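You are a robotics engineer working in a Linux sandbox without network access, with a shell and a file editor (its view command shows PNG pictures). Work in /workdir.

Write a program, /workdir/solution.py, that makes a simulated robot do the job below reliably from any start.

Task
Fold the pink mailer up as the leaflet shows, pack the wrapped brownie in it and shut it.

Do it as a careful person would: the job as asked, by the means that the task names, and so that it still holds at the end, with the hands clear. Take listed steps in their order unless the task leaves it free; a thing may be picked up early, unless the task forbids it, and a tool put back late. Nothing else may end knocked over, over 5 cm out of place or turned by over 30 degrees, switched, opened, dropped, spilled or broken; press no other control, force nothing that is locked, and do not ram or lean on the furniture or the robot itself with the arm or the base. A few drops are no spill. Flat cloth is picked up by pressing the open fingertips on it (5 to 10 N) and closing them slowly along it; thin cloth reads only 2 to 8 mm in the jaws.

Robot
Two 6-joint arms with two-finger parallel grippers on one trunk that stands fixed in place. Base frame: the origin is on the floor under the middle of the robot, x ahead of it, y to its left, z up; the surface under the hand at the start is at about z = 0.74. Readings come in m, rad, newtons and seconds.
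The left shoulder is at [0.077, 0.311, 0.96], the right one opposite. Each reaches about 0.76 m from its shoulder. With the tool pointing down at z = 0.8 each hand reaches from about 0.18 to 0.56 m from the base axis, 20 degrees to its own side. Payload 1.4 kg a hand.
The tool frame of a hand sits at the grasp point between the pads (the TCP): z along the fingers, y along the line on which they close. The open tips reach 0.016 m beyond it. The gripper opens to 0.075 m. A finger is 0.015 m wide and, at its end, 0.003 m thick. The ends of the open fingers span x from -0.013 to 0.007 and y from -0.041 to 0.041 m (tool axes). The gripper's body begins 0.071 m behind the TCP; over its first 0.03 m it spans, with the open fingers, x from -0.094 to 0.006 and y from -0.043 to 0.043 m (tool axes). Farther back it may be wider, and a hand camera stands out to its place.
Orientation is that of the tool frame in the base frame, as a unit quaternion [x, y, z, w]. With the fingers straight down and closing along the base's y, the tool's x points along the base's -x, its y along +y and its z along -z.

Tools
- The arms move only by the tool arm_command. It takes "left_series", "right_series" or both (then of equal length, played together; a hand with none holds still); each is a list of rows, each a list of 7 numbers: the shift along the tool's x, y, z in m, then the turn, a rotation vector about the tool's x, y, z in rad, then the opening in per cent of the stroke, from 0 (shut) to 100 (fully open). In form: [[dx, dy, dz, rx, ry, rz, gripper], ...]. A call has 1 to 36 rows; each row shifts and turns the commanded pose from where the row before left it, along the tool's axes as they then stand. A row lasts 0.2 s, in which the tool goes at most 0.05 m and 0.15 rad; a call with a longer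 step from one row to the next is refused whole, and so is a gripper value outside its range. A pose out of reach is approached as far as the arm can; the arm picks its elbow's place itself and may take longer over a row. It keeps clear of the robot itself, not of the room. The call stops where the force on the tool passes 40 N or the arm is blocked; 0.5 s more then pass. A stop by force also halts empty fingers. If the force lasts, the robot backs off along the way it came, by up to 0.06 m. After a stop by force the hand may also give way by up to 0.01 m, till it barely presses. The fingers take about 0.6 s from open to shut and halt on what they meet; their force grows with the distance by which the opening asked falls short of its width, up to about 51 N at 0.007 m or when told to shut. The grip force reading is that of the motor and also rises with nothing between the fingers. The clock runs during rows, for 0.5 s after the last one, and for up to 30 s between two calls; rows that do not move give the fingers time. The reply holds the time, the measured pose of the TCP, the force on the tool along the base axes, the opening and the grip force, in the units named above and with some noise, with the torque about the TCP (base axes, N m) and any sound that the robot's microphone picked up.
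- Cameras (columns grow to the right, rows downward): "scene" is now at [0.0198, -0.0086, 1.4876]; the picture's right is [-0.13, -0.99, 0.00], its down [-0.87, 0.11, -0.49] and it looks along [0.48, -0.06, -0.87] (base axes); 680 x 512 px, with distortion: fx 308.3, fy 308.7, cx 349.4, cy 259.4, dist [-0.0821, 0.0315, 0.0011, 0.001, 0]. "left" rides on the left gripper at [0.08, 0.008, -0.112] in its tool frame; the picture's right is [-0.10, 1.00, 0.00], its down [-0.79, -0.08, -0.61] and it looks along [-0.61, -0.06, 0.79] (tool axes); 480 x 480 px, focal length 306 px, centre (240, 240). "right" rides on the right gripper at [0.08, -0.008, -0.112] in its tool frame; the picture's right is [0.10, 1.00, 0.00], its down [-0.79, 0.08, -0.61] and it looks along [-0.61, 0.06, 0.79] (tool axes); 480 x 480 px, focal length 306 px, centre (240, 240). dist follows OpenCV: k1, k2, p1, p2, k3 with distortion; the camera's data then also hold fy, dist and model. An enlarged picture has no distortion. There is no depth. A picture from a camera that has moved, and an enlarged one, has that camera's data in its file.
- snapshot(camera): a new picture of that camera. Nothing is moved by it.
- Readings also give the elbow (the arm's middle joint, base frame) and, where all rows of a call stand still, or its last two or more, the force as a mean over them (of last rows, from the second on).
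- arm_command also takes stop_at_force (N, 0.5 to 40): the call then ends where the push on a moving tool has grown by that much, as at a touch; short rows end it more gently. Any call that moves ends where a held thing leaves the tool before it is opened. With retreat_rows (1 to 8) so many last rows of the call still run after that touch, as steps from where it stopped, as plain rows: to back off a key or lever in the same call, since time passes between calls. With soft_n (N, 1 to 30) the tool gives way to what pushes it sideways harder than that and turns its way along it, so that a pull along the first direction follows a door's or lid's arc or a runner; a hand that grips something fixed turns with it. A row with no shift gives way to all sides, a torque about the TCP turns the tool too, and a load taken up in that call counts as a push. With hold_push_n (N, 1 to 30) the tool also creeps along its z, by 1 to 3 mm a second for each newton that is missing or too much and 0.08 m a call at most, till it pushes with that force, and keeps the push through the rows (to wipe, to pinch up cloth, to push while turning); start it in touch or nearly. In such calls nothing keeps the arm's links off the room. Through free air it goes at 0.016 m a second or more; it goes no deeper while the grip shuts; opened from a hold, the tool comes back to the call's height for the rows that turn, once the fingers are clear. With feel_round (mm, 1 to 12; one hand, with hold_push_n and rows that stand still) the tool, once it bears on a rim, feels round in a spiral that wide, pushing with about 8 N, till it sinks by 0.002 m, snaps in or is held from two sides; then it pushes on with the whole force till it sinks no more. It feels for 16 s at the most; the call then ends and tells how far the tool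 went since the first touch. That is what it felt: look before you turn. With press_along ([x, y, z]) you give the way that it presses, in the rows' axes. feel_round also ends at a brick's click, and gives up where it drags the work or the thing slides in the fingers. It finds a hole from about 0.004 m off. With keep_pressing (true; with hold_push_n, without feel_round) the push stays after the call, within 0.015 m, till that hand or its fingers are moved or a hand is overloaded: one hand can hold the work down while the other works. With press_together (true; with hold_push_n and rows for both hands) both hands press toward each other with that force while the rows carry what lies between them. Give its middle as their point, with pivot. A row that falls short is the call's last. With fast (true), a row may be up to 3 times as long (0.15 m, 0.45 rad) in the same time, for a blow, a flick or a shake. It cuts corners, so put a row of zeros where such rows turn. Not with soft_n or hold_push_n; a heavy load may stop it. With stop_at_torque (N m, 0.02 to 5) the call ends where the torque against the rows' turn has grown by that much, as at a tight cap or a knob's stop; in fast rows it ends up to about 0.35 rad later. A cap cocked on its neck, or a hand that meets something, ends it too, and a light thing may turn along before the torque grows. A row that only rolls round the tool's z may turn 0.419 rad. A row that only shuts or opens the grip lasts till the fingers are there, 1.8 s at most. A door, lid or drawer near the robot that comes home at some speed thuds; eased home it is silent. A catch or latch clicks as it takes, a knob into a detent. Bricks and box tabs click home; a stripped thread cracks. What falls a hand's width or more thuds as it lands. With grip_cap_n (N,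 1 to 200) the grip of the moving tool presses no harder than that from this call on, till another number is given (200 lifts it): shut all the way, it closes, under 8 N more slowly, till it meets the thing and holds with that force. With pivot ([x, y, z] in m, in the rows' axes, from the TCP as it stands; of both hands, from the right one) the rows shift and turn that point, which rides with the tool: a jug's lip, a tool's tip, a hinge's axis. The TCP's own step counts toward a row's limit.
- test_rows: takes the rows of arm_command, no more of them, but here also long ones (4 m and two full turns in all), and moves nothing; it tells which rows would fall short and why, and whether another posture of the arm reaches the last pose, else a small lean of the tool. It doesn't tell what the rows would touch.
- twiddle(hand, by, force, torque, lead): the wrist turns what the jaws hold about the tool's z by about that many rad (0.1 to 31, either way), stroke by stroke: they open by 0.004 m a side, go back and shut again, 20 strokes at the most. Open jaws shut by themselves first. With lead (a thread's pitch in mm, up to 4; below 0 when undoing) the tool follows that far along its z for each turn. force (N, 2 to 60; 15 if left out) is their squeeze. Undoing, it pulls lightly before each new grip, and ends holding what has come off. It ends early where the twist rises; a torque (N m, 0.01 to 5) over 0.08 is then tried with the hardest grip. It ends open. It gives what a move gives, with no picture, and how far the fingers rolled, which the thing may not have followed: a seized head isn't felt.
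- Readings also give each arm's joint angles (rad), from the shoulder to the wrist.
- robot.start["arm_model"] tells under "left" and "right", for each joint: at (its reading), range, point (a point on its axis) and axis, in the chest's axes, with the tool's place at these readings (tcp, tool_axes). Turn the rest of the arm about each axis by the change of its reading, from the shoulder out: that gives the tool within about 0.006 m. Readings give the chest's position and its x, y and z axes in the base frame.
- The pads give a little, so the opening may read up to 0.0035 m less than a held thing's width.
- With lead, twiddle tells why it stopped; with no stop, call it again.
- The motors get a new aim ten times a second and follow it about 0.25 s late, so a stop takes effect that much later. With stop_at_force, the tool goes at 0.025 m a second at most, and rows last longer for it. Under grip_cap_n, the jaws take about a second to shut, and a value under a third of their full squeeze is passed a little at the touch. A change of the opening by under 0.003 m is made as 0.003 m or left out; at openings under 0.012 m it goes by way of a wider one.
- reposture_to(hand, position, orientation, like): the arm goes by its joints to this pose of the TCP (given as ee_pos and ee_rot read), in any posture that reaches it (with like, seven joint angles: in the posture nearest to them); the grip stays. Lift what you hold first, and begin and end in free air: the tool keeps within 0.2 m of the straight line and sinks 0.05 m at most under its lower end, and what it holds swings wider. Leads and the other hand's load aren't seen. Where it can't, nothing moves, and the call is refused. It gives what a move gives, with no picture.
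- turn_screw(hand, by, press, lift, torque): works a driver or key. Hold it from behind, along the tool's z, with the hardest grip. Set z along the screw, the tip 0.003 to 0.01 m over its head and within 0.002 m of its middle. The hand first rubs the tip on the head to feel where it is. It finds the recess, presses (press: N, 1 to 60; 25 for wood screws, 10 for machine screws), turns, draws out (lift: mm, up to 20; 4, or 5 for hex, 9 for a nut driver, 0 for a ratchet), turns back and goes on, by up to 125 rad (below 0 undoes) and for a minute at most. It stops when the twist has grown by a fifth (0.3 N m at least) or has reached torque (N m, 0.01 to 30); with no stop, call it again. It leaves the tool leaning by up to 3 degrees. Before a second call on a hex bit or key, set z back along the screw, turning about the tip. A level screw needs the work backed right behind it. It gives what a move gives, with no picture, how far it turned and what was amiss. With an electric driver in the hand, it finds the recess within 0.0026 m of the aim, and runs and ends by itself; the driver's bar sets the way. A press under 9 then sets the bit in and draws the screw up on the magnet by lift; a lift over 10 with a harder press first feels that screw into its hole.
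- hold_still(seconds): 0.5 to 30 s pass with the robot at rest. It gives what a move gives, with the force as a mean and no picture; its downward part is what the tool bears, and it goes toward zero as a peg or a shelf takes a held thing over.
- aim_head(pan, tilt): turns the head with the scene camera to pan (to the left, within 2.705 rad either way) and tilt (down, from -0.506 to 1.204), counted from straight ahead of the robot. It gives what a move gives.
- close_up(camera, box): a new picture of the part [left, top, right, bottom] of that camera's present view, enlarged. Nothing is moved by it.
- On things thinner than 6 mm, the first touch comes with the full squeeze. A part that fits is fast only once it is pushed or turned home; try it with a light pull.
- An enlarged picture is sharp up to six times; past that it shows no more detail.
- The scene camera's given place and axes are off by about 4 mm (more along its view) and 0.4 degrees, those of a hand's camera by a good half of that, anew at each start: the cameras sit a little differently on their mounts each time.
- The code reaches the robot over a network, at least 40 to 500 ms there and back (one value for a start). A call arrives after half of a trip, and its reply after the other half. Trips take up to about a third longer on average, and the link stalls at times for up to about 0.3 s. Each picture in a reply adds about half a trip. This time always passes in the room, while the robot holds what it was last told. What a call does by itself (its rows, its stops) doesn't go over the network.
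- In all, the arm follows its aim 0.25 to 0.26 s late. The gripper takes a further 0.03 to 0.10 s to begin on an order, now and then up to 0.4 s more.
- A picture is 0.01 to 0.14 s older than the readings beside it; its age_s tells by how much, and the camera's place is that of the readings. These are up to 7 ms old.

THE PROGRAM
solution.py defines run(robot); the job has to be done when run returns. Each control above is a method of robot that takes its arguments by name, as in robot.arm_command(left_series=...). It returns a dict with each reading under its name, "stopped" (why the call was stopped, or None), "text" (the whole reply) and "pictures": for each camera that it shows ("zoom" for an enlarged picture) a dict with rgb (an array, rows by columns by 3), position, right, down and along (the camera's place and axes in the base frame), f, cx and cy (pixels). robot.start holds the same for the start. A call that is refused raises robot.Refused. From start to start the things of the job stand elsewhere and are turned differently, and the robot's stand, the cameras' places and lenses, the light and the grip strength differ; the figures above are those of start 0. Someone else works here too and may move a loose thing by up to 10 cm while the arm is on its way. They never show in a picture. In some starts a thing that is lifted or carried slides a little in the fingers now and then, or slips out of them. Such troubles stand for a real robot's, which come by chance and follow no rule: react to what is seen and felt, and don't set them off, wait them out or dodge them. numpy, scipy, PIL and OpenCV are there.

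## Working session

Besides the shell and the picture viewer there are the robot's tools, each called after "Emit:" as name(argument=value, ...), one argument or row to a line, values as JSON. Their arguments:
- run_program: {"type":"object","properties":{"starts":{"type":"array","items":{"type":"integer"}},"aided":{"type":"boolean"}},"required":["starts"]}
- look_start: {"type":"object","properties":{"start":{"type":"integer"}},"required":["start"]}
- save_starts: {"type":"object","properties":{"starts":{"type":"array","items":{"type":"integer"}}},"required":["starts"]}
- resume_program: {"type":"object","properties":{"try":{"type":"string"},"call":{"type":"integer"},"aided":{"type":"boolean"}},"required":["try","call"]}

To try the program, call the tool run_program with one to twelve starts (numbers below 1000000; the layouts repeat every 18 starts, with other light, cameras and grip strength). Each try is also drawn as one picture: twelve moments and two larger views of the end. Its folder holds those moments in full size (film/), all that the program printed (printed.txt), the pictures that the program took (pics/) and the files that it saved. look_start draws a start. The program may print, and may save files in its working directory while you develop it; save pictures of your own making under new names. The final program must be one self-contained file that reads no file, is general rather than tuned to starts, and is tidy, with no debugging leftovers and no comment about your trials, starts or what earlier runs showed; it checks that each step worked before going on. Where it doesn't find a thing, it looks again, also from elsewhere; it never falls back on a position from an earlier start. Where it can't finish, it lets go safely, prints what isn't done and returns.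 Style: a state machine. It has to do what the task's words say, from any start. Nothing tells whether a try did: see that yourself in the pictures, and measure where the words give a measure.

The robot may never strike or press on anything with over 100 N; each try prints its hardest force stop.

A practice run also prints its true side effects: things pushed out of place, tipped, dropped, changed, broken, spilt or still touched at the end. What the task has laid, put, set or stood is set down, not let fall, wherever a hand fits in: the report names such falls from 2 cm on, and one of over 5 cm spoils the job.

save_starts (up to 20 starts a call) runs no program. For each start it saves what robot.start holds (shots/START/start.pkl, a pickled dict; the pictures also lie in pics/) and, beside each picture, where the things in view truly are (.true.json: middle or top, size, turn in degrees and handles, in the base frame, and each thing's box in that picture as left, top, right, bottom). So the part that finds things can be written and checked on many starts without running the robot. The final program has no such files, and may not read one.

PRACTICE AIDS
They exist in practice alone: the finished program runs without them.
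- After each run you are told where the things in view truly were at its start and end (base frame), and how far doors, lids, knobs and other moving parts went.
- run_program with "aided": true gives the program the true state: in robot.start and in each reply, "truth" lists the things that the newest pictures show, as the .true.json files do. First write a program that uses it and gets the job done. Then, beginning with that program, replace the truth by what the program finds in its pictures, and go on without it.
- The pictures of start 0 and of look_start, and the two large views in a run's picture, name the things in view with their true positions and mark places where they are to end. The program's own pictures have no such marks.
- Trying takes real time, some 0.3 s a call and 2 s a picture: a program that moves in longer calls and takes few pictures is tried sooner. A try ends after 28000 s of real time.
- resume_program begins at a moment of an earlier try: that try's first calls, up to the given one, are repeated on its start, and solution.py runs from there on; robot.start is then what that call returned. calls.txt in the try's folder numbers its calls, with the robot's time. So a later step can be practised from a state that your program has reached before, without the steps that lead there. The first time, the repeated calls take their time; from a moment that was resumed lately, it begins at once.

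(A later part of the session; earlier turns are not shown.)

```bash
cd /workdir && cat src/e_job*
```

```text
# ------------------------------------------------------------ working on it
# Places on the mailer are in mm and are given for the right hand; the left hand gets their mirror image.
# A hand's lean is (out, near, spin) in degrees: its body leans out to its own side and near to the robot,
# and spin turns its camera from the robot's side to its own side.

SQUARE = -90 * DEG
FLAT_PLACE = np.array([0.33, 0, SQUARE])              # here the hands reach the flat lid
WORK_PLACE = np.array([0.39, 0, SQUARE])              # and here they have room in front of the front wall
# Place and lean of the hand for each calibration picture.
VIEWS = [((70, -20, 150), (10, 10, 0)), ((60, 20, 90), (0, 0, 70)), ((90, 30, 70), (45, 0, 0)), ((-10, 0, 90), (25, 0, 90)),
         ((120, 0, 90), (20, 0, -40)), ((30, -60, 80), (10, -15, 10)), ((40, -70, 110), (35, 35, -20)),
         ((110, -60, 70), (50, -10, 40)), ((20, 40, 100), (15, 30, 30)), ((0, -50, 70), (5, 0, 0))]
# Spots at which a finger can press on the flat blank.
PRESS_SPOTS = {name: [(u * MM, v * MM, CARD) for u in range(-190, 191, 10) for v in range(-100, 261, 10)
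                      if cv2.pointPolygonTest(np.float32(outline), (u, v), True) > 12] for name, (*_, outline) in PANELS.items()}
SLIDING = 0.38                                        # friction of the card on the table
GENTLE = 4                                            # N of grip that leave no dent in the brownie
WEIGHT = 1.0                                          # N, of the brownie
LOCKED, CURLED, RAISED, FLAT = (90, 81, 99), (48, 50, 48), (45, 8, 8), (0, 0, 0)      # the three creases of a side wall
SHUT, AJAR = {"lid": 90, "tuck": 90}, {"lid": 50, "tuck": 56}
ON_WALL, ON_LID = (38, 0, 90), (60, 0, 90)            # leans for pinching the front wall and the standing lid
UPRIGHT = 88                                          # degrees of the back wall at which a side wall rolls freely
SETBACKS = 10
ramp = np.interp


def leaning(arm, out, near, spin):
    return rot(X * arm.side * out * DEG) @ rot(-Y * near * DEG) @ rot(Z * arm.side * spin * DEG) @ facing(-Z, -X)


def edge_on(out, near):
    """This lean, spun so that the finger's end lies level: a corner of it would dig into the card."""
    return out, near, -np.arctan2(np.sin(near * DEG), np.tan(out * DEG)) / DEG


def on(name, point, angles):
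    """Where a point of the flat blank goes when the creases are folded so."""
    return apply(fold(angles)[name], np.array(point) * MM) / MM


def turned(name, direction, angles):
    return fold(angles)[name][:3, :3] @ np.array(direction, float)


def side(arm, angles):
    return {f"{arm.name} {crease}": angle for crease, angle in zip(("outer", "top", "inner"), angles)}


def backed(T, distance):
    return T @ pose(-Z * distance * MM)


class Bench:
    """The robot at the table, and the small skills that the job's steps are made of."""

    def __init__(self, robot):
        self.robot, self.hands, self.eyes = robot, Hands(robot), Eyes(robot)
        self.left, self.right = self.hands.both
        self.in_hand = None                           # the brownie's pose in the right hand

    @property
    def mailer(self):
        return self.eyes.mailer

    @property
    def walls_up(self):
        return min(self.mailer["back"], self.mailer["front"]) > 82.5

    def at(self, arm, point, lean, gap=0):
        """Pose with a finger's end at this point: the outer finger of this gap, or the inner one of a gap below 0."""
        place = pose(np.array(point) * [arm.side, 1, 1] * MM, rot(-Z * SQUARE) @ leaning(arm, *lean))
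        return self.mailer.frame @ place @ pose(Y * arm.side * gap / 2 * MM)

    def along(self, arm, direction):
        return self.mailer.frame[:3, :3] @ (np.array(direction, float) * [arm.side, 1, 1])

    def beside(self, arm, T, shift):
        """T, shifted in the mailer's axes, and swung to point as much more ahead as the wrist needs."""
        T = shifted(T, self.along(arm, shift) * MM)
        swung = (turn_about(T[:3, 3], -Z * arm.side * swing * DEG) @ T for swing in range(0, 31, 5))
        return next((S for S in swung if arm.solve(S) is not None), T)

    def lag(self, arm):
        """By how many mm the fingertips have fallen short of their goal."""
        return np.linalg.norm(arm.goal[:3, 3] - arm.tip[:3, 3]) / MM

    def go(self, arm, *steps):
        self.hands.move({arm: list(steps)})

    def glide(self, arm, *steps):
        self.hands.glide({arm: list(steps)})

    def place(self, arm, *steps):
        self.hands.place({arm: list(steps)})

    def leave(self, arm, shift):
        """Stop pushing and move off."""
        self.go(arm, Step(rows=2), Step(self.beside(arm, arm.goal, shift)))

    def let_go(self, arm, opening, distance=90):
        """Stop pushing, open, and draw back along the fingers, as far as the arm can."""
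        self.go(arm, Step(arm.tip, rows=2))
        self.hands.grip(arm, opening)
        ends = (backed(arm.goal, back) for back in range(distance, 0, -15))
        self.go(arm, Step(next((T for T in ends if arm.nearest(T, arm.q) is not None), None)))

    def park(self, *arms, out=0.33):
        """Move out sideways, then to where the hands hide nothing."""
        paths = {}
        for arm in arms:
            x, y, z = arm.goal[:3, 3]
            aside = pose([min(x, 0.45), -arm.side * max(-arm.side * y, 0.22), max(z, TABLE_Z + 0.13)], leaning(arm, 20, 15, 0))
            rest = pose([0.27, -out * arm.side, TABLE_Z + 0.19], leaning(arm, 0, 0, 0))
            paths[arm] = [Step(aside, 25), Step(rest, 35)] if z < TABLE_Z + 0.18 else [Step(rest, 35)]
        self.hands.move(paths)

    def look_for(self, what, find):
        """Look ahead, then with the head turned and the hands drawn aside, till find() has it."""
        for pan in (0, -0.35, 0.35, 0):
            self.eyes.face(pan)
            found = find()
            if pan:
                self.eyes.face()
            if found:
                return
            self.park(*self.hands.both, out=0.44 if pan <= 0 else 0.33)
        raise Trouble(f"the {what} is not to be seen")

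    def hand_picture(self, arm):
        """A picture of this hand's camera, with that camera's true pose."""
        picture = Picture(self.robot.snapshot(camera=arm.name)["pictures"][arm.name], gripper=True)
        arm.refine(arm.q, picture.pose @ inv(arm.mount), 30)
        picture.pose = arm.camera
        return picture

    def measure_lid(self):
        """See how the lid and its tuck stand. That takes a look from the side, through the right hand's camera."""
        guesses = {"lid": 0, "tuck": min(self.mailer["tuck"], AJAR["tuck"])}, AJAR, SHUT
        self.eyes.measure(*guesses)
        self.glide(self.right, Step(self.at(self.right, (145, 0, 215), (44, 0, 90)), 25, OPEN), Step())
        picture = self.hand_picture(self.right)
        self.park(self.right)
        fits = [Mailer(self.mailer.x, {**self.mailer.angles, **guess}) for guess in guesses]
        for fit in fits:
            fit.fit(picture, ["lid", "tuck"], (8, 5))
        best = max(fits, key=lambda fit: fit.met - fit.wrong)
        require(best.met > 0.4, "the lid cannot be made out")
        self.mailer.angles.update({name: best[name] for name in SHUT})

    def hold_down(self, arm, point, lean, force, above=60):
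        """Press the flat card onto the table with shut fingers."""
        self.go(arm, Step(self.at(arm, (*point, above), lean), 30, 0))
        self.glide(arm, Step(self.at(arm, (*point, 11), lean), 15))
        self.go(arm, Step(self.at(arm, (*point, 3), lean), 4), Step(push=-force * Z, rows=2))
        require(self.eyes.measure({"back": self.mailer["back"]}) < 0.018, "the mailer is not where it was")

    def pinch(self, arm, point, lean, opening):
        """Take a standing panel between the fingers."""
        target = self.at(arm, point, lean)
        self.go(arm, Step(backed(target, 85), 25, opening))
        self.glide(arm, Step(target, 15))
        self.hands.grip(arm, 0)
        require(arm.gap > 1.2, "the fingers missed the card")

    def calibrate(self, arms, views):
        """Learn the arms' errors from their own cameras' views of the flat blank; tells whether it lay still."""
        middle = on_table([np.clip(self.mailer.x[0], 0.34, 0.4), np.clip(self.mailer.x[1], -0.05, 0.1), SQUARE])
        before = {arm: arm.terms for arm in arms}
        for arm in arms:
            seen, ends = [], ([], [])
            for point, lean in views:
                target = pose(apply(middle, np.array(point) * [arm.side, 1, 1] * MM), leaning(arm, *lean))
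                if not arm.reaches(target):
                    continue
                self.glide(arm, Step(target, 25, OPEN), Step())
                picture = self.hand_picture(arm)
                camera = self.mailer.locate_camera(picture, 0.01, 0.1, (40, 30, 20, 14, 8, 5, 3, 3))
                if camera is not None and np.linalg.norm(camera[:3, 3] - picture.pose[:3, 3]) < 0.035:
                    seen.append((arm.q, arm.way, camera))
                    arm.calibrate(seen)
                for found, corner in zip(ends, TIP_CORNERS):
                    found.append(finger_end(picture, picture.pixels(apply(inv(arm.mount), corner))))
            arm.find_tips(picture, [[end for end in found if end is not None] for found in ends])
            arm.known = len(seen) if seen and arm.calibrate(seen) < 0.002 else 0
            self.park(arm)
        if self.eyes.measure() > 0.002:
            for arm in arms:
                arm.terms, arm.known = before[arm], 0
                arm.goal = arm.tip
        return all(arm.known >= 0.6 * len(views) for arm in arms)

    def short_of_leaflet(self, x):
        """This place for the blank, or as much nearer the robot as keeps a lying lid off what stands behind."""
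        if self.mailer["back"] >= 30:
            return x
        room, edge = self.eyes.table.room(), RIM[RIM_PANEL == NAMES.index("tuck")]
        places = [x - X * back for back in np.arange(0, 0.06, 0.003)]
        return next((p for p in places if room(apply(on_table(p), edge)) > 0.006), places[-1])

    def drag_to(self, target):
        """Slide and turn the blank, stage by stage, under a finger of each hand."""
        for _ in range(10):
            miss = target - self.mailer.x
            miss[2] = (miss[2] + np.pi) % (2 * np.pi) - np.pi
            if (np.abs(miss) < [0.009, 0.015, 5.5 * DEG]).all():
                return
            goal = self.mailer.x + miss / max(1, abs(miss[2]) / (28 * DEG), np.linalg.norm(miss[:2]) / 0.16)
            self.drag(self.short_of_leaflet(goal))
            self.eyes.measure()
        raise Trouble("the blank does not follow the fingers")

    def drag(self, goal, force=12):
        """One stroke of both hands, pressing on the flat card, that takes the mailer to this place."""
        def pressing(arm, point):
            lean = ramp(-point[1] * arm.side, [0.14, 0.38], [42, 12]), ramp(point[0], [0.28, 0.34, 0.5], [-12, 0, 20])
            return pose(point, leaning(arm, *edge_on(*lean)))

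        start, end, half = (on_table(x) for x in (self.mailer.x, goal, (self.mailer.x + goal) / 2))
        moves = fold(self.mailer.angles)
        spots = np.array([spot for name, spots in PRESS_SPOTS.items() if moves[name][2, 2] > 0.99 for spot in spots])
        strokes = {}
        for arm in self.hands.both:
            ideal = [np.clip(half[0, 3] - 0.01, 0.31, 0.42), min(half[1, 3] - 0.145 * arm.side, 0.36), TABLE_Z]
            for spot in sorted(spots, key=lambda spot: np.linalg.norm(apply(half, spot) - ideal)):
                strokes[arm] = [pressing(arm, apply(frame, spot)) for frame in (start, end)]
                if all(arm.reaches(T) and T[0, 3] > 0.285 for T in strokes[arm]):
                    break
            else:
                raise Trouble("the blank is out of reach")
        self.hands.move({arm: [Step(backed(a, 70), 30, 0)] for arm, (a, _) in strokes.items()})
        self.hands.glide({arm: [Step(shifted(a, 0.01 * Z), 15)] for arm, (a, _) in strokes.items()})
        self.hands.move({arm: [Step(a, 4), Step(push=-force * Z, rows=2)] for arm, (a, _) in strokes.items()})
        rows = int(max(np.linalg.norm(b[:3, 3] - a[:3, 3]) for a, b in strokes.values()) / 0.008) + 1
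        paths = {}
        for arm, (a, b) in strokes.items():
            way = unit(b[:3, 3] - a[:3, 3] + 1e-9)
            pull, b = force * (SLIDING * way - Z), shifted(b, 0.004 * way)
            paths[arm] = [Step(push=pull, rows=2), Step(b, 8, push=pull, rows=rows), Step(push=-force * Z, rows=2),
                          Step(rows=2), Step(backed(b, 70))]
        self.hands.move(paths)
        self.mailer.x = np.array(goal)

    def strayed(self, distance, degrees):
        """Whether the mailer is farther than this from where the work is done."""
        return (np.abs(self.mailer.x - WORK_PLACE) > [distance, 1.2 * distance, degrees * DEG]).any()

    def slide_back(self, arm):
        """Slide the box, which this hand holds, back to where the work is done, if it has strayed."""
        if self.strayed(0.009, 4):
            push, moved = arm.push, on_table(WORK_PLACE) @ inv(self.mailer.frame) @ arm.tip
            self.go(arm, Step(moved, 6, push=-Z), Step(push=-Z, rows=2), Step(push=push, rows=2))
            self.mailer.x = WORK_PLACE.copy()
            self.eyes.measure()

    def scoop(self, arm, name, edge, lift):
        """Push an open finger against a flat flap's edge, and bend the flap up with this force till it stays up."""
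        flap, own = "right " + name, f"{arm.name} {name}"

        def on_edge(angle, shift=(0, 0, 0)):
            return self.at(arm, on(flap, (*edge, 0.5), {flap: angle}) + shift - under * np.array([0.5, 0, 1]), lean, OPEN)

        def push(angle, inward, upward):
            return self.along(arm, turned(flap, (-inward, 0, upward), {flap: angle}))

        for more, down in ((0, 3.5), (1.5, 5), (0.5, 2), (2.5, 4), (1.5, 6), (3, 3)):
            if self.mailer[own] > 9:
                break
            now = max(self.mailer[own], 0)
            under = on(flap, (*edge, 0), {flap: now})[2]      # room for the finger's end under the edge
            lean = ramp(under, [1.5, 3], [10, 28]), ramp(self.mailer.x[0] + edge[1] * MM, [0.47, 0.52], [0, 8]), 0
            force = (5 + 1.3 * lift + more) * ramp(under, [1.5, 3], [1, 0.7])
            self.go(arm, Step(on_edge(now, (10, 0, 45)), 30, OPEN))
            self.place(arm, Step(on_edge(now, (6 + under, 0, 6.5)), 12))
            down = ramp(under, [1.5, 3], [down, 2])
            self.go(arm, Step(on_edge(now, (6 + under, 0, -0.5)), 3, push=-(down + 1) * Z, rows=3),
                    Step(on_edge(now, (-2, 0, -0.5)), 3, push=push(now, 1 + down / 2, -down)),
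                    Step(on_edge(now), 3, push=push(now, force, -down), rows=3), Step(push=push(now, force, -1.5)))
            self.go(arm, *[Step(on_edge(t), 10, push=push(t, force * ramp(t, [22, 43], [1, 0.65]), ramp(t - now, [0, 15], [0, lift])))
                           for t in np.linspace(now, 43, 7)[1:]])
            self.go(arm, Step(rows=2), Step(self.beside(arm, arm.goal, (20, 0, 12)), 10),
                    Step(self.at(arm, (edge[0] + 90, min(edge[1], 140), 80), (20, 15, 0), OPEN)))
            self.eyes.measure({own: 16})
        require(self.mailer[own] > 9, f"the {name} does not come up")

    def fold_ears(self, arm):
        for which in ("front", "back"):
            self.fold_ear(arm, which)

    def fold_ear(self, arm, which):
        """Fold an ear in, and so much farther that it springs back to about square."""
        name, ear = f"{arm.name} {which} ear", f"right {which} ear"

        def step(angle, force):
            angles = {"front": 90, "back": self.mailer["back"], ear: angle}
            if which == "back":
                lean = [ramp(angle, [-35, 20, 90, 135], marks) for marks in ((45, 45, 45, 15), (8, 30, 30, 45), (0, 0, 0, 30))]
            else:
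                lean = ramp(angle, [130, 165], [60, 65]), 3, 0
            point = on(ear, (123, 78 if which == "back" else -78, ramp(angle, [90, 165], [-4, -1])), angles)
            return Step(self.at(arm, point, lean), 12, 0, self.along(arm, turned(ear, (0, 0, force), angles)))

        for force in (1.1, 2, 3):
            if self.mailer[name] > 76:
                break
            first = min(self.mailer[name], 70) - 28
            near = self.beside(arm, step(first, 0).pose, (50, 0, 25))
            self.go(arm, Step(self.beside(arm, near, (20, -40 if which == "back" else 0, 15)), 25, 0), Step(near))
            self.glide(arm, step(first, 0))
            self.go(arm, *[step(angle, force) for angle in np.r_[np.linspace(first, 90, 9)[1:], np.linspace(90, 165, 7)[1:]]])
            self.go(arm, *[step(angle, max(0, angle - 90) / 70) for angle in np.linspace(165, 70, 7)[1:]])
            self.leave(arm, (70, 0, 30))
            self.eyes.measure({"back": self.mailer["back"], f"{arm.name} front ear": 88, name: 88})
        require(self.mailer[name] > 76, f"the {name} does not stay in")

    def get_under_side(self, arm, holder):
        """Tilt the box with the holding hand, so that shut fingers get under the flat side flap."""
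        name, lean, level = arm.name + " outer", (57, 15, 0), holder.goal
        self.go(arm, Step(self.at(arm, (235, -25, 40), lean), 25, 0))
        self.glide(arm, Step(self.at(arm, (228, -35, 4), lean), 10))
        tilt = turn_about(apply(self.mailer.frame, [-0.088 * arm.side, 0, 0]), -self.mailer.frame[:3, 1] * arm.side * 7 * DEG)
        self.go(holder, Step(rows=2), Step(shifted(tilt @ level, 0.003 * Z), 4, rows=4), Step(rows=2))
        self.go(arm, Step(self.at(arm, (185, -25, 4), lean), 8))
        self.go(holder, Step(level, 4, rows=4), Step(push=-5 * Z, rows=2))
        self.eyes.measure({"back": UPRIGHT, "front": 89, name: max(self.mailer[name], 8)})
        require(self.walls_up and holder.gap > 1.2, "the walls have slipped from the hand")
        require(self.mailer[name] > 3, "the side flap did not come up")

    def roll_side(self, arm, holder):
        """Raise a side wall and roll its inner half over the ears, between the open fingers."""
        def step(outer, over):
            top = ramp(over, [0, 26, 113, 159, 180], [0, 13, 99, 99, 70])
            angles = {"right outer": outer, "right top": top, "right inner": over - top}
            point = on("right inner", (ramp(over, [30, 90], [185, 199]), -5, -1.5), angles)
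            reach = point - on("right outer", (123.8, -5, -0.7), angles)      # from where the other finger bears
            out, gap = min(60, np.arctan2(reach[2], -reach[0]) / DEG), np.linalg.norm(reach)
            if over < 60:
                out, gap = ramp(outer, [0, 45], [57, 60]), ramp(outer + over, [40, 110], [0, 58])
            if out < -4:
                out, gap = -4, (60 - point[2]) * 0.07 - reach[0]
            point[2] = max(point[2], 4)
            push = turned("right inner", (0, 0, ramp(over, [10, 25, 90, 150, 165], [1.2, 3, 2.2, 2.2, 0])), angles)
            push = push * [ramp(over, [90, 115], [1, 0]), 1, 1] - Z * ramp(over, [105, 120, 150, 162], [0, 3, 3, 0])
            return Step(self.at(arm, point, (out, ramp(outer, [0, 60], [15, 30]), 0), -gap), 8, gap, self.along(arm, push))

        def raising(outer):
            if curl < 45:
                return step(outer, max(curl, min(8, outer / 2)))
            angles = {"right outer": outer}               # once it is curled, only the outer half is pushed
            point, lean = on("right outer", (126, -5, -1.5), angles), (ramp(outer, [50, 90], [62, 42]), 30, 0)
            push = turned("right outer", (0, 0, ramp(outer - first, [0, 20], [0, 4.5])), angles)
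            return Step(self.at(arm, point, lean, OPEN), 8, OPEN, self.along(arm, push))

        outer, top, inner = (self.mailer[name] for name in side(arm, LOCKED))
        first, curl = (0, 0) if outer < 20 else (outer - 14, max(top + inner - 15, 0))
        if outer < 20:
            self.get_under_side(arm, holder)
        else:
            entry = raising(first)
            self.go(arm, Step(backed(entry.pose, 70), 25, entry.grip))
            self.glide(arm, Step(entry.pose, 10, entry.grip))
        self.go(arm, *map(raising, np.linspace(first, 90, 10)), *[step(90, over) for over in range(20, 91, 10) if over > curl])
        self.go(arm, *[step(90, max(over, curl)) for over in range(100, 151, 10)])
        require(self.lag(arm) < 22, "the side wall does not roll over")
        self.go(arm, *[step(90, over) for over in (156, 162, 168, 174, 180, 180)])

    def lock_side(self, arm):
        """Clamp the rolled wall and rock the hand inward: that draws the inner half down, till its tabs click into the floor."""
        before, push = self.hands.clicks, self.along(arm, (5.5, 0, -10))
        for out in (5, 7, 0, 7, -2, 7):
            self.go(arm, Step(self.at(arm, (85, 2, 20), (out, 32, 0)), 6, min(arm.grip, 18), rows=2), Step(rows=2))
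            self.hands.grip(arm, 0)
            require(5 < arm.gap < 17, "the side wall is not between the fingers")
            rocked = turn_about(arm.tip[:3, 3], -self.mailer.frame[:3, 1] * arm.side * (out + 6) * DEG) @ arm.tip
            self.go(arm, Step(arm.tip, push=-10 * Z, rows=2), Step(rocked, 8, push=push), Step(push=push, rows=2))
            self.go(arm, Step(arm.tip, rows=2))
            self.hands.grip(arm, 20)
            if self.hands.clicks > before:
                self.mailer.angles.update(side(arm, LOCKED))
                return
        raise Trouble("the tabs did not click")

    def take_brownie(self, tilts):
        """Grip it gently, the hand tilted along it by one of these angles; returns its pose in the hand."""
        arm, place = self.right, on_table(self.eyes.brownie)
        ways = sorted((place, place @ pose(R=rot(Z * np.pi))), key=lambda T: -T[:2, 0].sum())      # the camera away from the box first
        for tilt, lying in itertools.product(tilts, ways):
            grasp = lying @ pose([-0.004, 0, 0.011], facing(-Z, -X) @ rot(-Y * tilt * DEG))
            if arm.reaches(grasp) and arm.reaches(backed(grasp, 70)):
                break
        else:
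            raise Trouble("the brownie is out of reach")
        self.place(arm, Step(backed(grasp, 75), 25, OPEN), Step(backed(grasp, 42), 15))
        turns = self.eyes.brownie[2] + np.arange(-24, 25, 4) * DEG
        score, x = match_brownie(self.hand_picture(arm), self.eyes.brownie, 0.12, 0.002, turns)
        require(score > 0.45 and (np.abs(x - self.eyes.brownie) < [0.012, 0.012, 13 * DEG]).all(), "the brownie is not where it was")
        self.glide(arm, Step(grasp, 10))
        self.hands.grip(arm, 38, GENTLE)
        require(self.holds_brownie, "the fingers missed the brownie")
        self.in_hand, arm.load = inv(grasp) @ lying, WEIGHT

    @property
    def holds_brownie(self):
        return self.right.grip == 38 and 47 < self.right.gap < 58

    def set_brownie(self, x, height):
        """Carry it at this height to x and set it down."""
        arm = self.right
        ends = [on_table(x + Z * turn) @ inv(self.in_hand) for turn in (0, np.pi)]
        end = min(ends, key=lambda T: (not arm.reaches(T), np.linalg.norm(gap6(arm.goal, T)[3:])))
        self.go(arm, Step(shifted(arm.goal, Z * (end[2, 3] + height - arm.goal[2, 3])), 8), Step(shifted(end, Z * height), 15))
        require(self.holds_brownie, "the brownie slipped")
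        self.place(arm, Step(shifted(end, 0.004 * Z), 8))
        self.go(arm, Step(end, 3), Step(rows=2))
        self.hands.grip(arm, OPEN, GENTLE)
        self.go(arm, Step(backed(end, 70), 15))
        self.hands.grip(arm, OPEN)

    def bear_on(self, arm, step, stages, force, most, others=lambda value: {}, within=2.5):
        """Follow step(value, force) stage by stage, bearing on the card as hard as it needs; returns that force."""
        for values in stages:
            self.hands.move({arm: [step(value, force) for value in values], **others(values[-1])})
            direction = unit(step(values[-1], 2).push - step(values[-1], 1).push)
            while True:
                behind = (arm.goal[:3, 3] - arm.tip[:3, 3]) @ direction
                more = 0.7 * arm.stiffness(direction) * behind
                if behind < within * MM or force == most:
                    force = float(np.clip(force + more, 0.5, most))
                    break
                force = min(force + max(more, 0.8), most)
                self.go(arm, *[step(values[-1], force)] * 2)
            require(behind < 0.015, "the card does not give way")
        return force

    def on_tuck(self, arm, lid, tuck, force, forward=0):
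        """The near finger pushing on the tuck, and the far one, behind the lid, pushing that forward."""
        angles, lean = {"back": 90, "lid": lid, "tuck": tuck}, (42, ramp(tuck, [0, 112], [0, -6]), 90)
        depth = ramp(tuck, [20, 70], [268, 259]) - ramp(lid, [0, 15, 27], [0, 2, 5.5])
        point = on("tuck", (-15, depth, -ramp(tuck, [0, 60, 90, 110], [7, 4.5, 4, 3])), angles)
        gap = ramp(tuck, [0, 72, 96, 112], [30, 50, 50, 38.5])
        push = turned("tuck", force * Z, angles) + turned("lid", forward * Z, angles)
        return Step(self.at(arm, point, lean, -gap), 8, gap, self.along(arm, push))

    def lid_at(self, lid):
        return self.mailer.frame @ fold({"back": 90, "lid": lid})["lid"]

    def on_lid(self, arm, lid, near, gap, force):
        """The far finger on the lid, near its front edge."""
        point = on("lid", (-15, 192, -3.5), {"back": 90, "lid": lid})
        return Step(self.at(arm, point, (42, near, 90), gap), 6, gap, force * self.lid_at(lid)[:3, 2])

    def squeeze_wing(self, arm):
        """Fold a wing right over onto the lid, so that it springs back to a little past square."""
        def step(angle):
            angles = {"back": 90, "right wing": angle}
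            point = on("right wing", (ramp(angle, [90, 150], [116, 110]), 170, 0), angles) + Y * ramp(angle, [0, 70, 110], [4, 2.5, 0])
            gap = max(ramp(angle, [110, 140], [70, 58.5]) - point[1], 4)
            push = turned("right wing", (0, 0, ramp(angle, [0, 12], [0, 2.1])), angles)
            push *= ramp(angle, [140, 165], [1, 0]), ramp(angle, [110, 135], [1, 0]), 1
            return Step(self.at(arm, point, (ramp(angle, [60, 150], [60, 77]), 0, 90), -gap), 8, gap, self.along(arm, push))

        self.go(arm, Step(self.at(arm, (150, 60, 135), ON_LID), grip=8), Step(self.at(arm, (145, 72, 130), ON_LID)))
        self.glide(arm, step(-12))
        self.mailer.angles[arm.name + " wing"] = 103
        self.go(arm, *map(step, np.linspace(0, 90, 10)))
        self.go(arm, *map(step, np.linspace(100, 165, 8)))
        self.hands.grip(arm, 0)
        require(4 < arm.gap < 12, f"the {arm.name} wing is not between the fingers")
        self.mailer.angles[arm.name + " wing"] = 172

    def release_wing(self, arm):
        """Let the wing spring up between the opening fingers, and draw off sideways."""
        self.hands.grip(arm, 12)
        self.go(arm, Step(self.at(arm, (46, 60, 114), (75, 0, 90), 73), 8, 73), Step(rows=3),
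                Step(self.at(arm, (100, 62, 122), (68, 0, 90), 73), 12), Step(self.at(arm, (150, 58, 130), ON_LID, 73)))
        self.mailer.angles[arm.name + " wing"] = 103
```

```bash
cd /workdir && cat src/f_states.py | head -260
```

```text
# --------------------------------------------------------------- the states

class Job(Bench):
    """The state machine. Each state does one step, checks it, and returns the next state."""

    def __init__(self, robot):
        super().__init__(robot)
        self.state, self.failed, self.setbacks = self.find_things, None, 0
        self.spot = None                              # where the brownie waits
        self.creased = self.packed = False

    def run(self):
        while self.state:
            self.advance()

    def advance(self):
        try:
            self.state = self.state()
        except Exception as trouble:                  # whatever went wrong, the hands have to let go safely
            print(f"{self.state.__name__}: {trouble}")
            self.failed, self.setbacks = self.state.__name__, self.setbacks + 1
            self.state = self.recover if self.setbacks < SETBACKS else self.give_up if self.setbacks < SETBACKS + 2 else None

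    def find_things(self):
        """Find the flat blank and the brownie, and see what else stands on the table."""
        self.park(*self.hands.both)
        self.look_for("mailer", self.eyes.find_mailer)
        self.eyes.measure()
        self.eyes.true_up()
        self.look_for("brownie", self.eyes.find_brownie)
        self.eyes.map_table()
        return self.clear_brownie

    def brownie_spot(self):
        """A place for the brownie that is clear of the blank's way and of the hands' work: its own, if that will do."""
        goal = self.short_of_leaflet(FLAT_PLACE) if self.mailer["back"] < 30 else WORK_PLACE
        way = [shape for x in np.linspace(self.mailer.x, goal, 9) for shape in outlines(on_table(x), self.mailer.angles)]
        room = self.eyes.table.room(way)
        spots = [np.array([x, y, SQUARE]) for x in np.arange(0.5, 0.551, 0.01) for y in np.arange(-0.36, -0.179, 0.01)]

        def cost(x):
            corners = block(on_table(x), 0.1, 0.06, 0)
            return 5 * max(0, 0.03 - room(corners)) + np.linalg.norm(x[:2] - (0.52, -0.225))

        own, best = self.eyes.brownie, min(spots, key=cost)
        corners = block(on_table(own), *BROWNIE)
        aside = corners[:, 0].min() > 0.466 and corners[:, 1].max() < -0.135 and own[1] < max(-0.215, best[1] + 0.01)
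        return own if aside and room(corners) > 0.008 else best

    def clear_brownie(self):
        """Move the brownie out of the way, if it is in it."""
        self.look_for("brownie", self.eyes.find_brownie)
        self.spot = self.brownie_spot()
        if self.spot is self.eyes.brownie:
            return self.square_up
        if not self.right.known:
            require(self.calibrate([self.right], VIEWS[:5]), "the right hand's camera did not agree with the scene")
            return self.clear_brownie
        self.take_brownie((0, 12, -15, -28))
        self.set_brownie(self.spot, 0.012)
        self.park(self.right)
        require(self.eyes.brownie_near(self.spot), "the brownie is not where it was put")
        self.eyes.measure()
        return self.square_up

    def square_up(self):
        """Slide the blank square in front of the robot, and calibrate both arms on it."""
        if self.creased and self.mailer["back"] > 22:
            return self.bend_front
        self.drag_to(self.short_of_leaflet(FLAT_PLACE))
        if self.mailer["back"] > 22:
            return self.raise_back
        if min(self.left.known, self.right.known) < 6:
            self.park(*self.hands.both)
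            self.eyes.measure()
            require(self.calibrate(self.hands.both, VIEWS), "the hands' cameras did not agree with the scene")
        return self.lift_wing

    def lift_wing(self):
        """Bend the left wing up, to get a finger under the lid."""
        if self.mailer["left wing"] > 9:
            return self.lift_lid
        self.hold_down(self.right, (50, 172), (12, 14, 0), 22)
        self.scoop(self.left, "wing", (126, 174), 3.8)
        self.leave(self.right, (20, -20, 40))
        return self.lift_lid

    def lift_lid(self):
        """Slide an open finger under the wing and the lid, and bend the back wall so that it stays off the table."""
        arm, holder, lean = self.left, self.right, (70, 0, 0)

        def step(angle, force):
            angles = {"back": angle}
            point = on("lid", (60, ramp(angle, [0, 70], [175, 150]), -2), angles)
            return Step(self.at(arm, np.maximum(point, (-999, -999, 3)), lean, OPEN), 10, OPEN,
                        self.along(arm, turned("lid", (0, 0, force), angles)))

        x = self.mailer.x[0]                          # the nearer the blank lies, the more the holder has to keep off the trunk
        self.hold_down(holder, (45, ramp(x, [0.3, 0.335], [12, -20])), (35, ramp(x, [0.255, 0.34], [-5, 25]), 90), 22, 45)
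        self.go(arm, Step(self.at(arm, (150, 175, 30), lean, OPEN), grip=OPEN))
        self.place(arm, Step(self.at(arm, (136, 175, 3.5), lean, OPEN), 10))
        self.go(arm, Step(self.at(arm, (100, 175, 3), lean, OPEN), 6, push=self.along(arm, -X)),
                Step(step(0, 0).pose, 4, push=self.along(arm, -2.5 * X)))
        self.go(arm, *[step(angle, 2.5) for angle in np.linspace(0, 72, 13)[1:]],
                *[step(angle, max(0, angle - 35) / 25) for angle in np.linspace(72, 18, 7)[1:]])
        self.leave(arm, (100, -20, 5))
        self.leave(holder, (0, 0, 30))
        self.eyes.measure({"back": 33})
        require(self.mailer["back"] > 22, "the lid did not come up")
        return self.raise_back

    def raise_back(self):
        """Swing the back wall so far over, and press it so, that it springs back only to upright."""
        arm, holder = self.left, self.right
        off_trunk = np.array([ramp(self.mailer.x[0], [0.275, 0.32], marks) for marks in ((-22, -5), (14, 0))])

        def step(angle, share=1.0):
            angles = {"back": angle, "lid": share * ramp(angle, [100, 125], [5, 0])}
            point = on("lid", (ramp(angle, [30, 120], [62, 50]), ramp(angle, [0, 90, 130], [168, 150, 106]), -4), angles)
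            lean = ramp(angle, [0, 15, 50, 110], [57, 68, 72, 50]), *ramp(angle, [90, 130], [0, 1]) * off_trunk
            downward = ramp(angle, [50, 90, 120, 140, 155], [0, 0.5, 0.5, 0.28, 0.18])     # this keeps the blank from sliding
            push = turned("lid", (0, -downward, 1), angles) * share * ramp(angle, [100, 130, 140, 155], [1.3, 3.1, 3.8, 28])
            return Step(self.at(arm, point, lean), 12, 0, self.along(arm, push))

        self.hold_down(holder, (128, -15), edge_on(48, ramp(self.mailer.x[0], [0.25, 0.31], [-12, 0])), 19, 33)
        now = self.mailer["back"]
        entry = step(max(now - 14, 12), 0)
        self.go(arm, Step(self.beside(arm, entry.pose, (100, -25, 0)), 25, 0))
        self.glide(arm, entry)
        self.go(arm, *[step(angle, ramp(angle - now, [0, 30], [0, 1])) for angle in np.linspace(now - 7, 140, 22)[1:]])
        self.go(arm, *map(step, (143, 143, 146, 146, 149, 149, 152, 152)), *[step(155)] * 20)
        self.go(arm, step(155, 0.4), *[step(angle, ramp(angle, [85, 125], [0, 1])) for angle in np.linspace(140, 66, 13)])
        self.leave(arm, (110, 0, 0))
        self.leave(holder, (30, 0, 50))
        self.go(arm, Step(self.at(arm, (200, 0, 100), (45, 0, 0)), 30))
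        self.eyes.measure({"back": 90, "left back ear": -22, "right back ear": -22})
        require(self.mailer["back"] > UPRIGHT - 1.5, "the back wall does not stay up")
        self.creased = True
        return self.bend_front

    def bend_front(self):
        """Get a finger under the front wall by way of its ear, and bend the wall so that it stays off the table."""
        arm, holder, lean = self.right, self.left, (65, 0, 0)
        self.drag_to(WORK_PLACE)
        self.go(holder, *[Step(self.at(holder, point, (45, 0, 90)), 25, 0) for point in ((175, -45, 80), (40, -45, 60))])
        self.hold_down(holder, (30, -18), (45, 0, 90), 22, 30)
        if self.mailer["front"] > 18:
            return self.raise_front

        def step(angle, share=1.0):
            point = np.maximum(on("front", (70, -106, -2), {"front": angle}), (-999, -999, 3))
            push = turned("front", (0, 0, share * ramp(angle, [0, 10], [0, 6.5])), {"front": angle})
            lean = ramp(angle, [0, 15, 60], [65, 68, 62]), 0, ramp(angle, [15, 60], [0, -20])
            return Step(self.at(arm, point, lean, OPEN), 8, OPEN, self.along(arm, push))

        self.scoop(arm, "front ear", (137.4, -80), 1.1)
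        self.go(arm, Step(self.at(arm, (158, -95, 30), lean, OPEN), grip=OPEN))
        self.place(arm, Step(self.at(arm, (146, -95, 4), lean, OPEN), 10))
        self.go(arm, Step(self.at(arm, (92, -106, 3), lean, OPEN), 6, push=self.along(arm, -X)))
        self.go(arm, Step(self.at(arm, (72, -106, 3), lean, OPEN), 4, push=self.along(arm, -4 * X)))
        self.go(arm, *map(step, np.linspace(0, 30, 7)[1:]))
        self.hands.move({arm: [step(angle) for angle in np.linspace(30, 62, 6)[1:]],
                         holder: [Step(push=self.along(holder, (0, -3, -22)), rows=4)]})
        self.go(arm, *[step(angle, max(0, angle - 30) / 32) for angle in np.linspace(62, 20, 5)[1:]])
        self.leave(arm, (90, 0, 25))
        self.eyes.measure({"front": 27, "right front ear": 17})
        require(self.mailer["front"] > 18, "the front wall does not stay off the table")
        if apply(inv(self.mailer.frame), holder.tip[:3, 3])[1] < -0.033:      # it has slid into the wall's way
            self.go(holder, Step(holder.tip, rows=3), Step(shifted(holder.tip, 0.015 * Z), 8))
            self.hold_down(holder, (30, -18), (45, 0, 90), 22, 22)
        return self.raise_front

    def raise_front(self):
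        """Close the right hand on the front wall, so that it holds it upright."""
        arm = self.right

        def step(angle):
            u, v, w = on("front", (44, -114.5, 0), {"front": angle})
            gap = np.clip(-v - 45, 0, OPEN) if angle < 90 else 7
            return Step(self.at(arm, (u, v - 2 * (angle == 90), max(w - 26, 7)), ON_WALL, -gap), 8, gap,
                        self.along(arm, Y * ramp(angle, [15, 30, 70, 90], [0, 4, 3, 0])))

        first = np.clip(self.mailer["front"] - 15, 15, 45)
        entry = self.beside(arm, step(first).pose, (0, -7, 0))
        self.hands.move({arm: [Step(self.beside(arm, entry, (60, 0, 70)), 25, OPEN)],
                         self.left: [Step(push=self.along(self.left, (0, -3, -18)), rows=2)]})
        self.glide(arm, Step(entry, 8, step(first).grip))
        self.go(arm, *map(step, np.linspace(first, 60, 7)))
        self.go(arm, *map(step, (70, 80, 90)), Step(rows=2))
        self.hands.grip(arm, 0)
        self.go(arm, Step(push=-6 * Z, rows=2))
        require(1.2 < arm.gap < 5, "the front wall is not between the fingers")
        self.leave(self.left, (70, -12, 70))
        self.go(self.left, Step(self.at(self.left, (190, -30, 80), (50, 0, 30)), 25))
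        self.eyes.measure({"back": self.mailer["back"], "front": 89})
        require(self.mailer["front"] > 78, "the front wall is not upright")
        self.slide_back(arm)
        return self.fold_left_ears

    def fold_left_ears(self):
        """Fold them in, and take the front wall over from the right hand."""
        self.fold_ears(self.left)
        self.pinch(self.left, (40, -56.5, 32), ON_WALL, 36)
        self.go(self.left, Step(push=-6 * Z, rows=2))
        self.let_go(self.right, 30)
        self.go(self.right, Step(self.at(self.right, (190, -40, 100), (50, 0, 30)), 25))
        self.eyes.measure({"back": self.mailer["back"], "front": 89})
        require(self.mailer["front"] > 78, "the front wall is not upright")
        return self.fold_right_ears

    def fold_right_ears(self):
        self.fold_ears(self.right)
        return self.set_back

    def set_back(self):
        """Stand the back wall so that its ears pass under the side wall's top, and the side wall passes the wing."""
        arm, aim = self.right, UPRIGHT

        def about_lid(angle):
            return self.at(arm, on("lid", (66, 150, 1.5), {"back": angle}), (65, 1, min(angle, 90)))

        if abs(self.mailer["back"] - UPRIGHT) > 2:
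            entry = about_lid(self.mailer["back"] - 2)
            self.go(arm, Step(self.beside(arm, backed(entry, 100), (0, -4, 0)), 25, 60))
            self.glide(arm, Step(entry, 15))
            for _ in range(4):
                self.place(arm, Step(about_lid(aim), 8))
                self.hands.grip(arm, 0, GENTLE)
                self.hands.grip(arm, 30)
                self.eyes.measure({"back": UPRIGHT})
                aim += np.clip(UPRIGHT - self.mailer["back"], -6, 6)
                if abs(self.mailer["back"] - UPRIGHT) < 2:
                    break
            self.go(arm, Step(self.beside(arm, backed(arm.goal, 90), (0, 0, 0))))
        self.go(arm, Step(self.at(arm, (200, -10, 110), (40, 20, 20)), 25))
        self.eyes.measure({name: self.mailer[name] for name in ("back", "front", "right wing")})
        require(self.walls_up, "the walls do not stand upright")
        return self.fold_right_side

    def fold_right_side(self):
        """Roll the side wall, lock it, and take the box over by it."""
        arm = self.right
        self.roll_side(arm, self.left)
        self.lock_side(arm)
        self.go(arm, Step(self.at(arm, (85, 5, 22), (0, 38, 0)), 6), Step(rows=2))
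        self.hands.grip(arm, 0)
        self.go(arm, Step(push=-5 * Z, rows=2))
        self.let_go(self.left, 30)
        return self.flatten_wing

    def flatten_wing(self):
        """Bend the left wing back again, out of the side wall's way."""
        arm = self.left

        def step(angle, force):
            angles = {"back": self.mailer["back"], "right wing": angle}
            return Step(self.at(arm, on("right wing", (113, 176, 9), angles), (ramp(angle, [10, 50], [35, 5]), 35, 0)), 8, 0,
                        self.along(arm, turned("right wing", (0, 0, -force), angles)))
```

```bash
cd /workdir && cat src/f_states.py | tail -n +261
```

```text
        if self.right.grip or self.right.gap < 5:
            self.pinch(self.right, (85, 5, 22), (0, 38, 0), 30)
            self.go(self.right, Step(push=-5 * Z, rows=2))
        for last in (-26, -34, -42, None):
            self.go(arm, Step(self.at(arm, (190, -20, 110), (35, 35, 0)), 25, 0))
            self.eyes.measure({name: self.mailer[name] for name in ("back", "left wing", "left front ear", "left back ear")})
            if self.mailer["left wing"] < 2.5:
                return self.fold_left_side
            require(last, "the wing does not bend back")
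            first = self.mailer["left wing"] + 22
            clear = self.beside(arm, step(first, 0).pose, (20, -35, 10))
            self.go(arm, Step(clear, 25), step(first, 0))
            self.go(arm, *[step(angle, ramp(first - angle, [20, 35], [0, 1.6])) for angle in np.linspace(first, last, 9)[1:]])
            self.go(arm, Step(self.beside(arm, step(20, 0).pose, (15, -10, 0)), 12))
            self.mailer.angles["left wing"] = 0

    def fold_left_side(self):
        """Roll the other side wall and lock it. Let go, and see that both stay."""
        if self.mailer["left outer"] < 20:
            self.fold_ears(self.left)
        self.roll_side(self.left, self.right)
        self.lock_side(self.left)
        for arm in self.hands.both:
            self.let_go(arm, 24, 80)
            self.go(arm, Step(self.at(arm, (200, -30, 130), (30, 15, 60)), 25))
            self.eyes.measure({arm.name + " outer": 90})
            require(self.mailer[arm.name + " outer"] > 80, "a side wall has sprung open")
            if arm is self.left:
                self.slide_back(self.right)
        return self.pack

    def brownie_inside(self):
        return (np.abs(apply(inv(self.mailer.frame), np.r_[self.eyes.brownie[:2], TABLE_Z])[:2]) < (0.04, 0.035)).all()

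    def pack(self):
        """Set the brownie on the box's floor."""
        arm, lean = self.right, (12, 18, 90)
        if self.strayed(0.02, 8):
            mover = self.left if self.mailer.x[1] > 0 else self.right
            self.pinch(mover, (85, -10, 40), (0, ramp(self.mailer.x[0], [0.3, 0.38], [15, 35]), 0), 34)
            self.slide_back(mover)
            self.let_go(mover, 24, 70)
            self.park(mover)
        self.park(arm)
        self.look_for("brownie", self.eyes.find_brownie)
        if not self.brownie_inside():
            self.take_brownie((12,))
            self.go(arm, Step(shifted(arm.goal, 0.015 * Z), 10), Step(self.at(arm, (215, -10, 35), lean), 15))
            self.eyes.measure()
            require(self.holds_brownie, "the brownie slipped")
            self.go(arm, Step(self.at(arm, (170, -15, 95), lean)), Step(self.at(arm, (4, -8, 92), lean)))
            require(self.holds_brownie, "the brownie slipped")
            self.place(arm, Step(self.at(arm, (4, 13, 26), lean), 10))
            self.go(arm, Step(self.at(arm, (4, 14, 18), lean), 3), Step(rows=2))
            self.hands.grip(arm, 59, GENTLE)
            self.go(arm, Step(self.at(arm, (4, -8, 92), lean), 15), Step(self.at(arm, (170, -30, 120), (20, 10, 90)), 25))
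            self.hands.grip(arm, 59)
            self.eyes.measure()
            require(self.eyes.brownie_near(self.mailer.x) and self.brownie_inside(), "the brownie is not in the box")
        self.packed = True
        return self.fold_wings

    def fold_wings(self):
        """Fold them in, each while the other hand holds the box. The left hand keeps its wing and the lid."""
        left, right = self.hands.both
        by_wall = self.mailer["left wing"] > 20       # a wing that is already bent bars the way to the lid
        self.go(left, Step(self.at(left, (170, 0, 140), (45, 0, 90)), 25, 38))
        if by_wall:
            self.pinch(left, (40, -56.5, 36), ON_WALL, 30)
            self.go(left, Step(push=-6 * Z, rows=2))
        else:
            self.pinch(left, (50, 56.5, 115), ON_LID, 38)
        self.go(right, Step(self.at(right, (170, 0, 140), (45, 0, 90)), 25, 8))
        self.eyes.measure()
        self.squeeze_wing(right)
        if by_wall:
            self.let_go(left, 30)
            self.go(left, Step(self.at(left, (170, 0, 140), (45, 0, 90)), 25))
        else:
            self.hands.grip(left, 9)
            self.go(left, Step(self.at(left, (140, 57, 135), ON_LID)))
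        self.squeeze_wing(left)
        self.release_wing(right)
        self.eyes.measure({"right wing": 103})
        require(self.mailer["right wing"] > 82, "the right wing does not stay in")
        self.slide_back(left)
        return self.shut_lid

    def shut_lid(self):
        """Fold the tuck over, and swing the lid down by it, so that it enters behind the front wall."""
        arm, holder, lean = self.right, self.left, (55, -2, 0)

        def fold_tuck(stages, force):
            return self.bear_on(arm, lambda t, force: self.on_tuck(arm, 0, t, force * min(1, t / 12)), stages, force, 14,
                                lambda t: {holder: [Step(push=self.along(holder, 3 * max(0, np.cos(t * DEG)) * Y), rows=3)]})

        entry = self.on_tuck(arm, 0, -15, 0)
        self.go(arm, Step(self.at(arm, (150, 60, 190), (50, 3, 90)), 25, 30), Step(self.beside(arm, entry.pose, (120, 0, -10))))
        self.glide(arm, entry)
        force = fold_tuck([(0, 8, 16, 24), (32, 40, 48)], 4)
        self.eyes.measure({"tuck": 48})               # the box gives way to the push
        fold_tuck([(56, 64, 72), (80, 88, 96), (104, 112)], force)
        require(self.lag(arm) < 18, "the tuck did not fold")
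        self.release_wing(holder)
        self.mailer.angles["tuck"] = 114
        self.eyes.measure({"left wing": 103})
        require(self.mailer["left wing"] > 80, "the left wing does not stay in")
        self.go(holder, Step(self.at(holder, (150, 85, 100), (55, 0, 45)), grip=0), Step(self.at(holder, (110, 90, 40), lean)),
                Step(self.at(holder, (10, 76, 12), lean)))
        self.place(holder, Step(self.at(holder, (10, 64.5, 6), lean), 6))
        self.go(holder, Step(self.at(holder, (10, 64.5, 2), lean), 3, push=-10 * Z, rows=3))
        self.eyes.measure()
        self.bear_on(arm, lambda lid, force: self.on_tuck(arm, lid, 114, 4.8, force), [(5, 10, 15), (20, 24, 27)], 3, 6, within=5)
        self.hands.grip(arm, 0, 7)
        require(25 < arm.gap < 47 and self.lag(arm) < 14, "the lid and its tuck are not between the fingers")
        held = inv(self.lid_at(27)) @ arm.tip

        def swing(lid, force):
            return Step(self.lid_at(lid) @ held, 6, push=self.lid_at(lid)[:3, :3] @ (0, -4, force))

        self.go(arm, *[swing(27, 1.5)] * 2)
        force = self.bear_on(arm, swing, [(32, 37, 42, 47, 52), (57, 62), (66, 70)], 1.5, 6, within=4)
        require(self.lag(arm) < 14 and arm.gap > 18, "the tuck did not go in")
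        arm.grip = arm.gap
        self.go(arm, self.on_lid(arm, 73, 25, 50, force), self.on_lid(arm, 76, 5, 60, min(force, 4)))
        self.hands.grip(arm, 60)
        self.go(arm, self.on_lid(arm, 90, 5, 60, 6), self.on_lid(arm, 90, 5, 60, 12), Step(push=-12 * Z, rows=3))
        self.leave(arm, (30, 0, 70))
        self.leave(holder, (90, 30, 40))
        return self.check_shut

    def check_shut(self):
        """See that the lid stays shut with the hands clear. This ends the job."""
        self.park(*self.hands.both)
        self.measure_lid()
        require(self.mailer["lid"] > 86, "the lid is not shut")
        print("The brownie is packed and the mailer is shut.")

    def free_hands(self, *arms):
        """Set down what is held, let go, and get clear."""
        for arm in self.hands.both:
            arm.goal, arm.push = arm.tip, np.zeros(3)
        self.hands.move({arm: [Step(rows=2)] for arm in self.hands.both})
        if self.holds_brownie:
            self.set_brownie(self.spot, max(0.012, self.right.goal[2, 3] - TABLE_Z))
        for arm in sorted(arms, key=lambda arm: arm.grip == 0 and arm.gap > 1.2):      # a hand that holds the box goes last
            if arm.goal[2, 3] < TABLE_Z + 0.25 and abs(arm.goal[1, 3] - self.mailer.x[1]) < 0.27:
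                self.let_go(arm, min(arm.gap + 18, OPEN), 80)
            self.park(arm)

    def recover(self):
        """Let go, see how far the job has got, and take it up from there."""
        def sides(arm, **others):
            return [{**side(arm, shape), **others} for shape in (FLAT, RAISED, CURLED, LOCKED)]

        def standing(*names):
            return {name: self.mailer[name] for name in names}

        left, right = self.hands.both
        holds_front = self.failed in ("fold_right_ears", "set_back", "fold_right_side") and 1.2 < left.gap < 5
        if holds_front and self.mailer["right outer"] < 85:
            self.free_hands(right)
            self.go(left, Step(push=-6 * Z, rows=2))
            self.eyes.measure(*sides(right, **standing("front", "back")))
            self.eyes.measure(standing("right front ear", "right back ear"))
            require(self.mailer["front"] > 80 > self.mailer["right outer"], "the side cannot be rolled again as it is")
            return self.fold_right_ears if self.mailer["right outer"] < 20 else self.set_back
        self.free_hands(left, right)
        if self.eyes.table is None:
            return self.find_things
        if self.packed:
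            self.mailer.angles.update({name: min(self.mailer[name], 103) for name in ("left wing", "right wing")})
            self.measure_lid()
            return self.check_shut if self.mailer["lid"] > 86 else self.reopen_lid if self.mailer["lid"] > 8 else self.fold_wings
        if self.mailer["right outer"] > 85:
            self.eyes.measure(*sides(left))
            return self.pack if self.mailer["left outer"] > 80 else self.flatten_wing
        walls = {"front": min(self.mailer["front"], 50), **standing("back", "left wing")}
        self.eyes.measure(*(sides(right, **walls) if self.walls_up else [walls, {**walls, "back": 80}]))
        if self.mailer["right outer"] > 80:
            return self.flatten_wing
        self.eyes.measure(standing(*(name for name in NAMES if "ear" in name)))
        return self.clear_brownie

    def reopen_lid(self):
        """Hold the box down by a corner, and push the lid back by its tuck, so far that it springs to upright."""
        arm, holder, lean = self.right, self.left, (65, 0, 0)

        def step(lid, force):
            angles = {"back": 90, "lid": lid, "tuck": min(self.mailer["tuck"], AJAR["tuck"])}
            point = on("tuck", (45, 255, 9), angles) - 8 * Z
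            return Step(self.at(arm, point, (72, 0, 0)), 10, 0, self.along(arm, turned("lid", (0, 0.3 * force, -force), angles)))

        self.go(holder, Step(self.at(holder, (150, -47, 110), lean), 25, 0))
        self.glide(holder, Step(self.at(holder, (76, -47, 72), lean), 10))
        self.go(holder, Step(self.at(holder, (76, -47, 61), lean), 4), Step(push=-8 * Z, rows=2))
        for last in (-26, -33, -40):
            first = min(self.mailer["lid"] + 8, 62)
            self.go(arm, Step(self.beside(arm, step(first, 0).pose, (90, 0, 20)), 25, 0))
            self.glide(arm, step(first, 0))
            self.go(arm, *[step(lid, ramp(first - lid, [5, 20], [0, 1.2])) for lid in np.linspace(first, last, 12)[1:]])
            self.go(arm, step(last + 14, 0.5), step(14, 0))
            self.leave(arm, (110, -20, 0))
            self.eyes.measure({"lid": 0, "tuck": self.mailer["tuck"]})
            if self.mailer["lid"] < 6:
                break
        self.leave(holder, (70, 0, 50))
        require(self.mailer["lid"] < 6, "the lid does not stay open")
        return self.fold_wings

    def give_up(self):
        """Tell what is not done, and let go."""
        done = {"fold the mailer up": self.mailer["left outer"] > 80, "pack the brownie": self.packed, "shut the mailer": False}
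        print("Not done: " + ", ".join(step for step in done if not done[step]) + ".")
        self.free_hands(*self.hands.both)


def run(robot):
    Job(robot).run()
```

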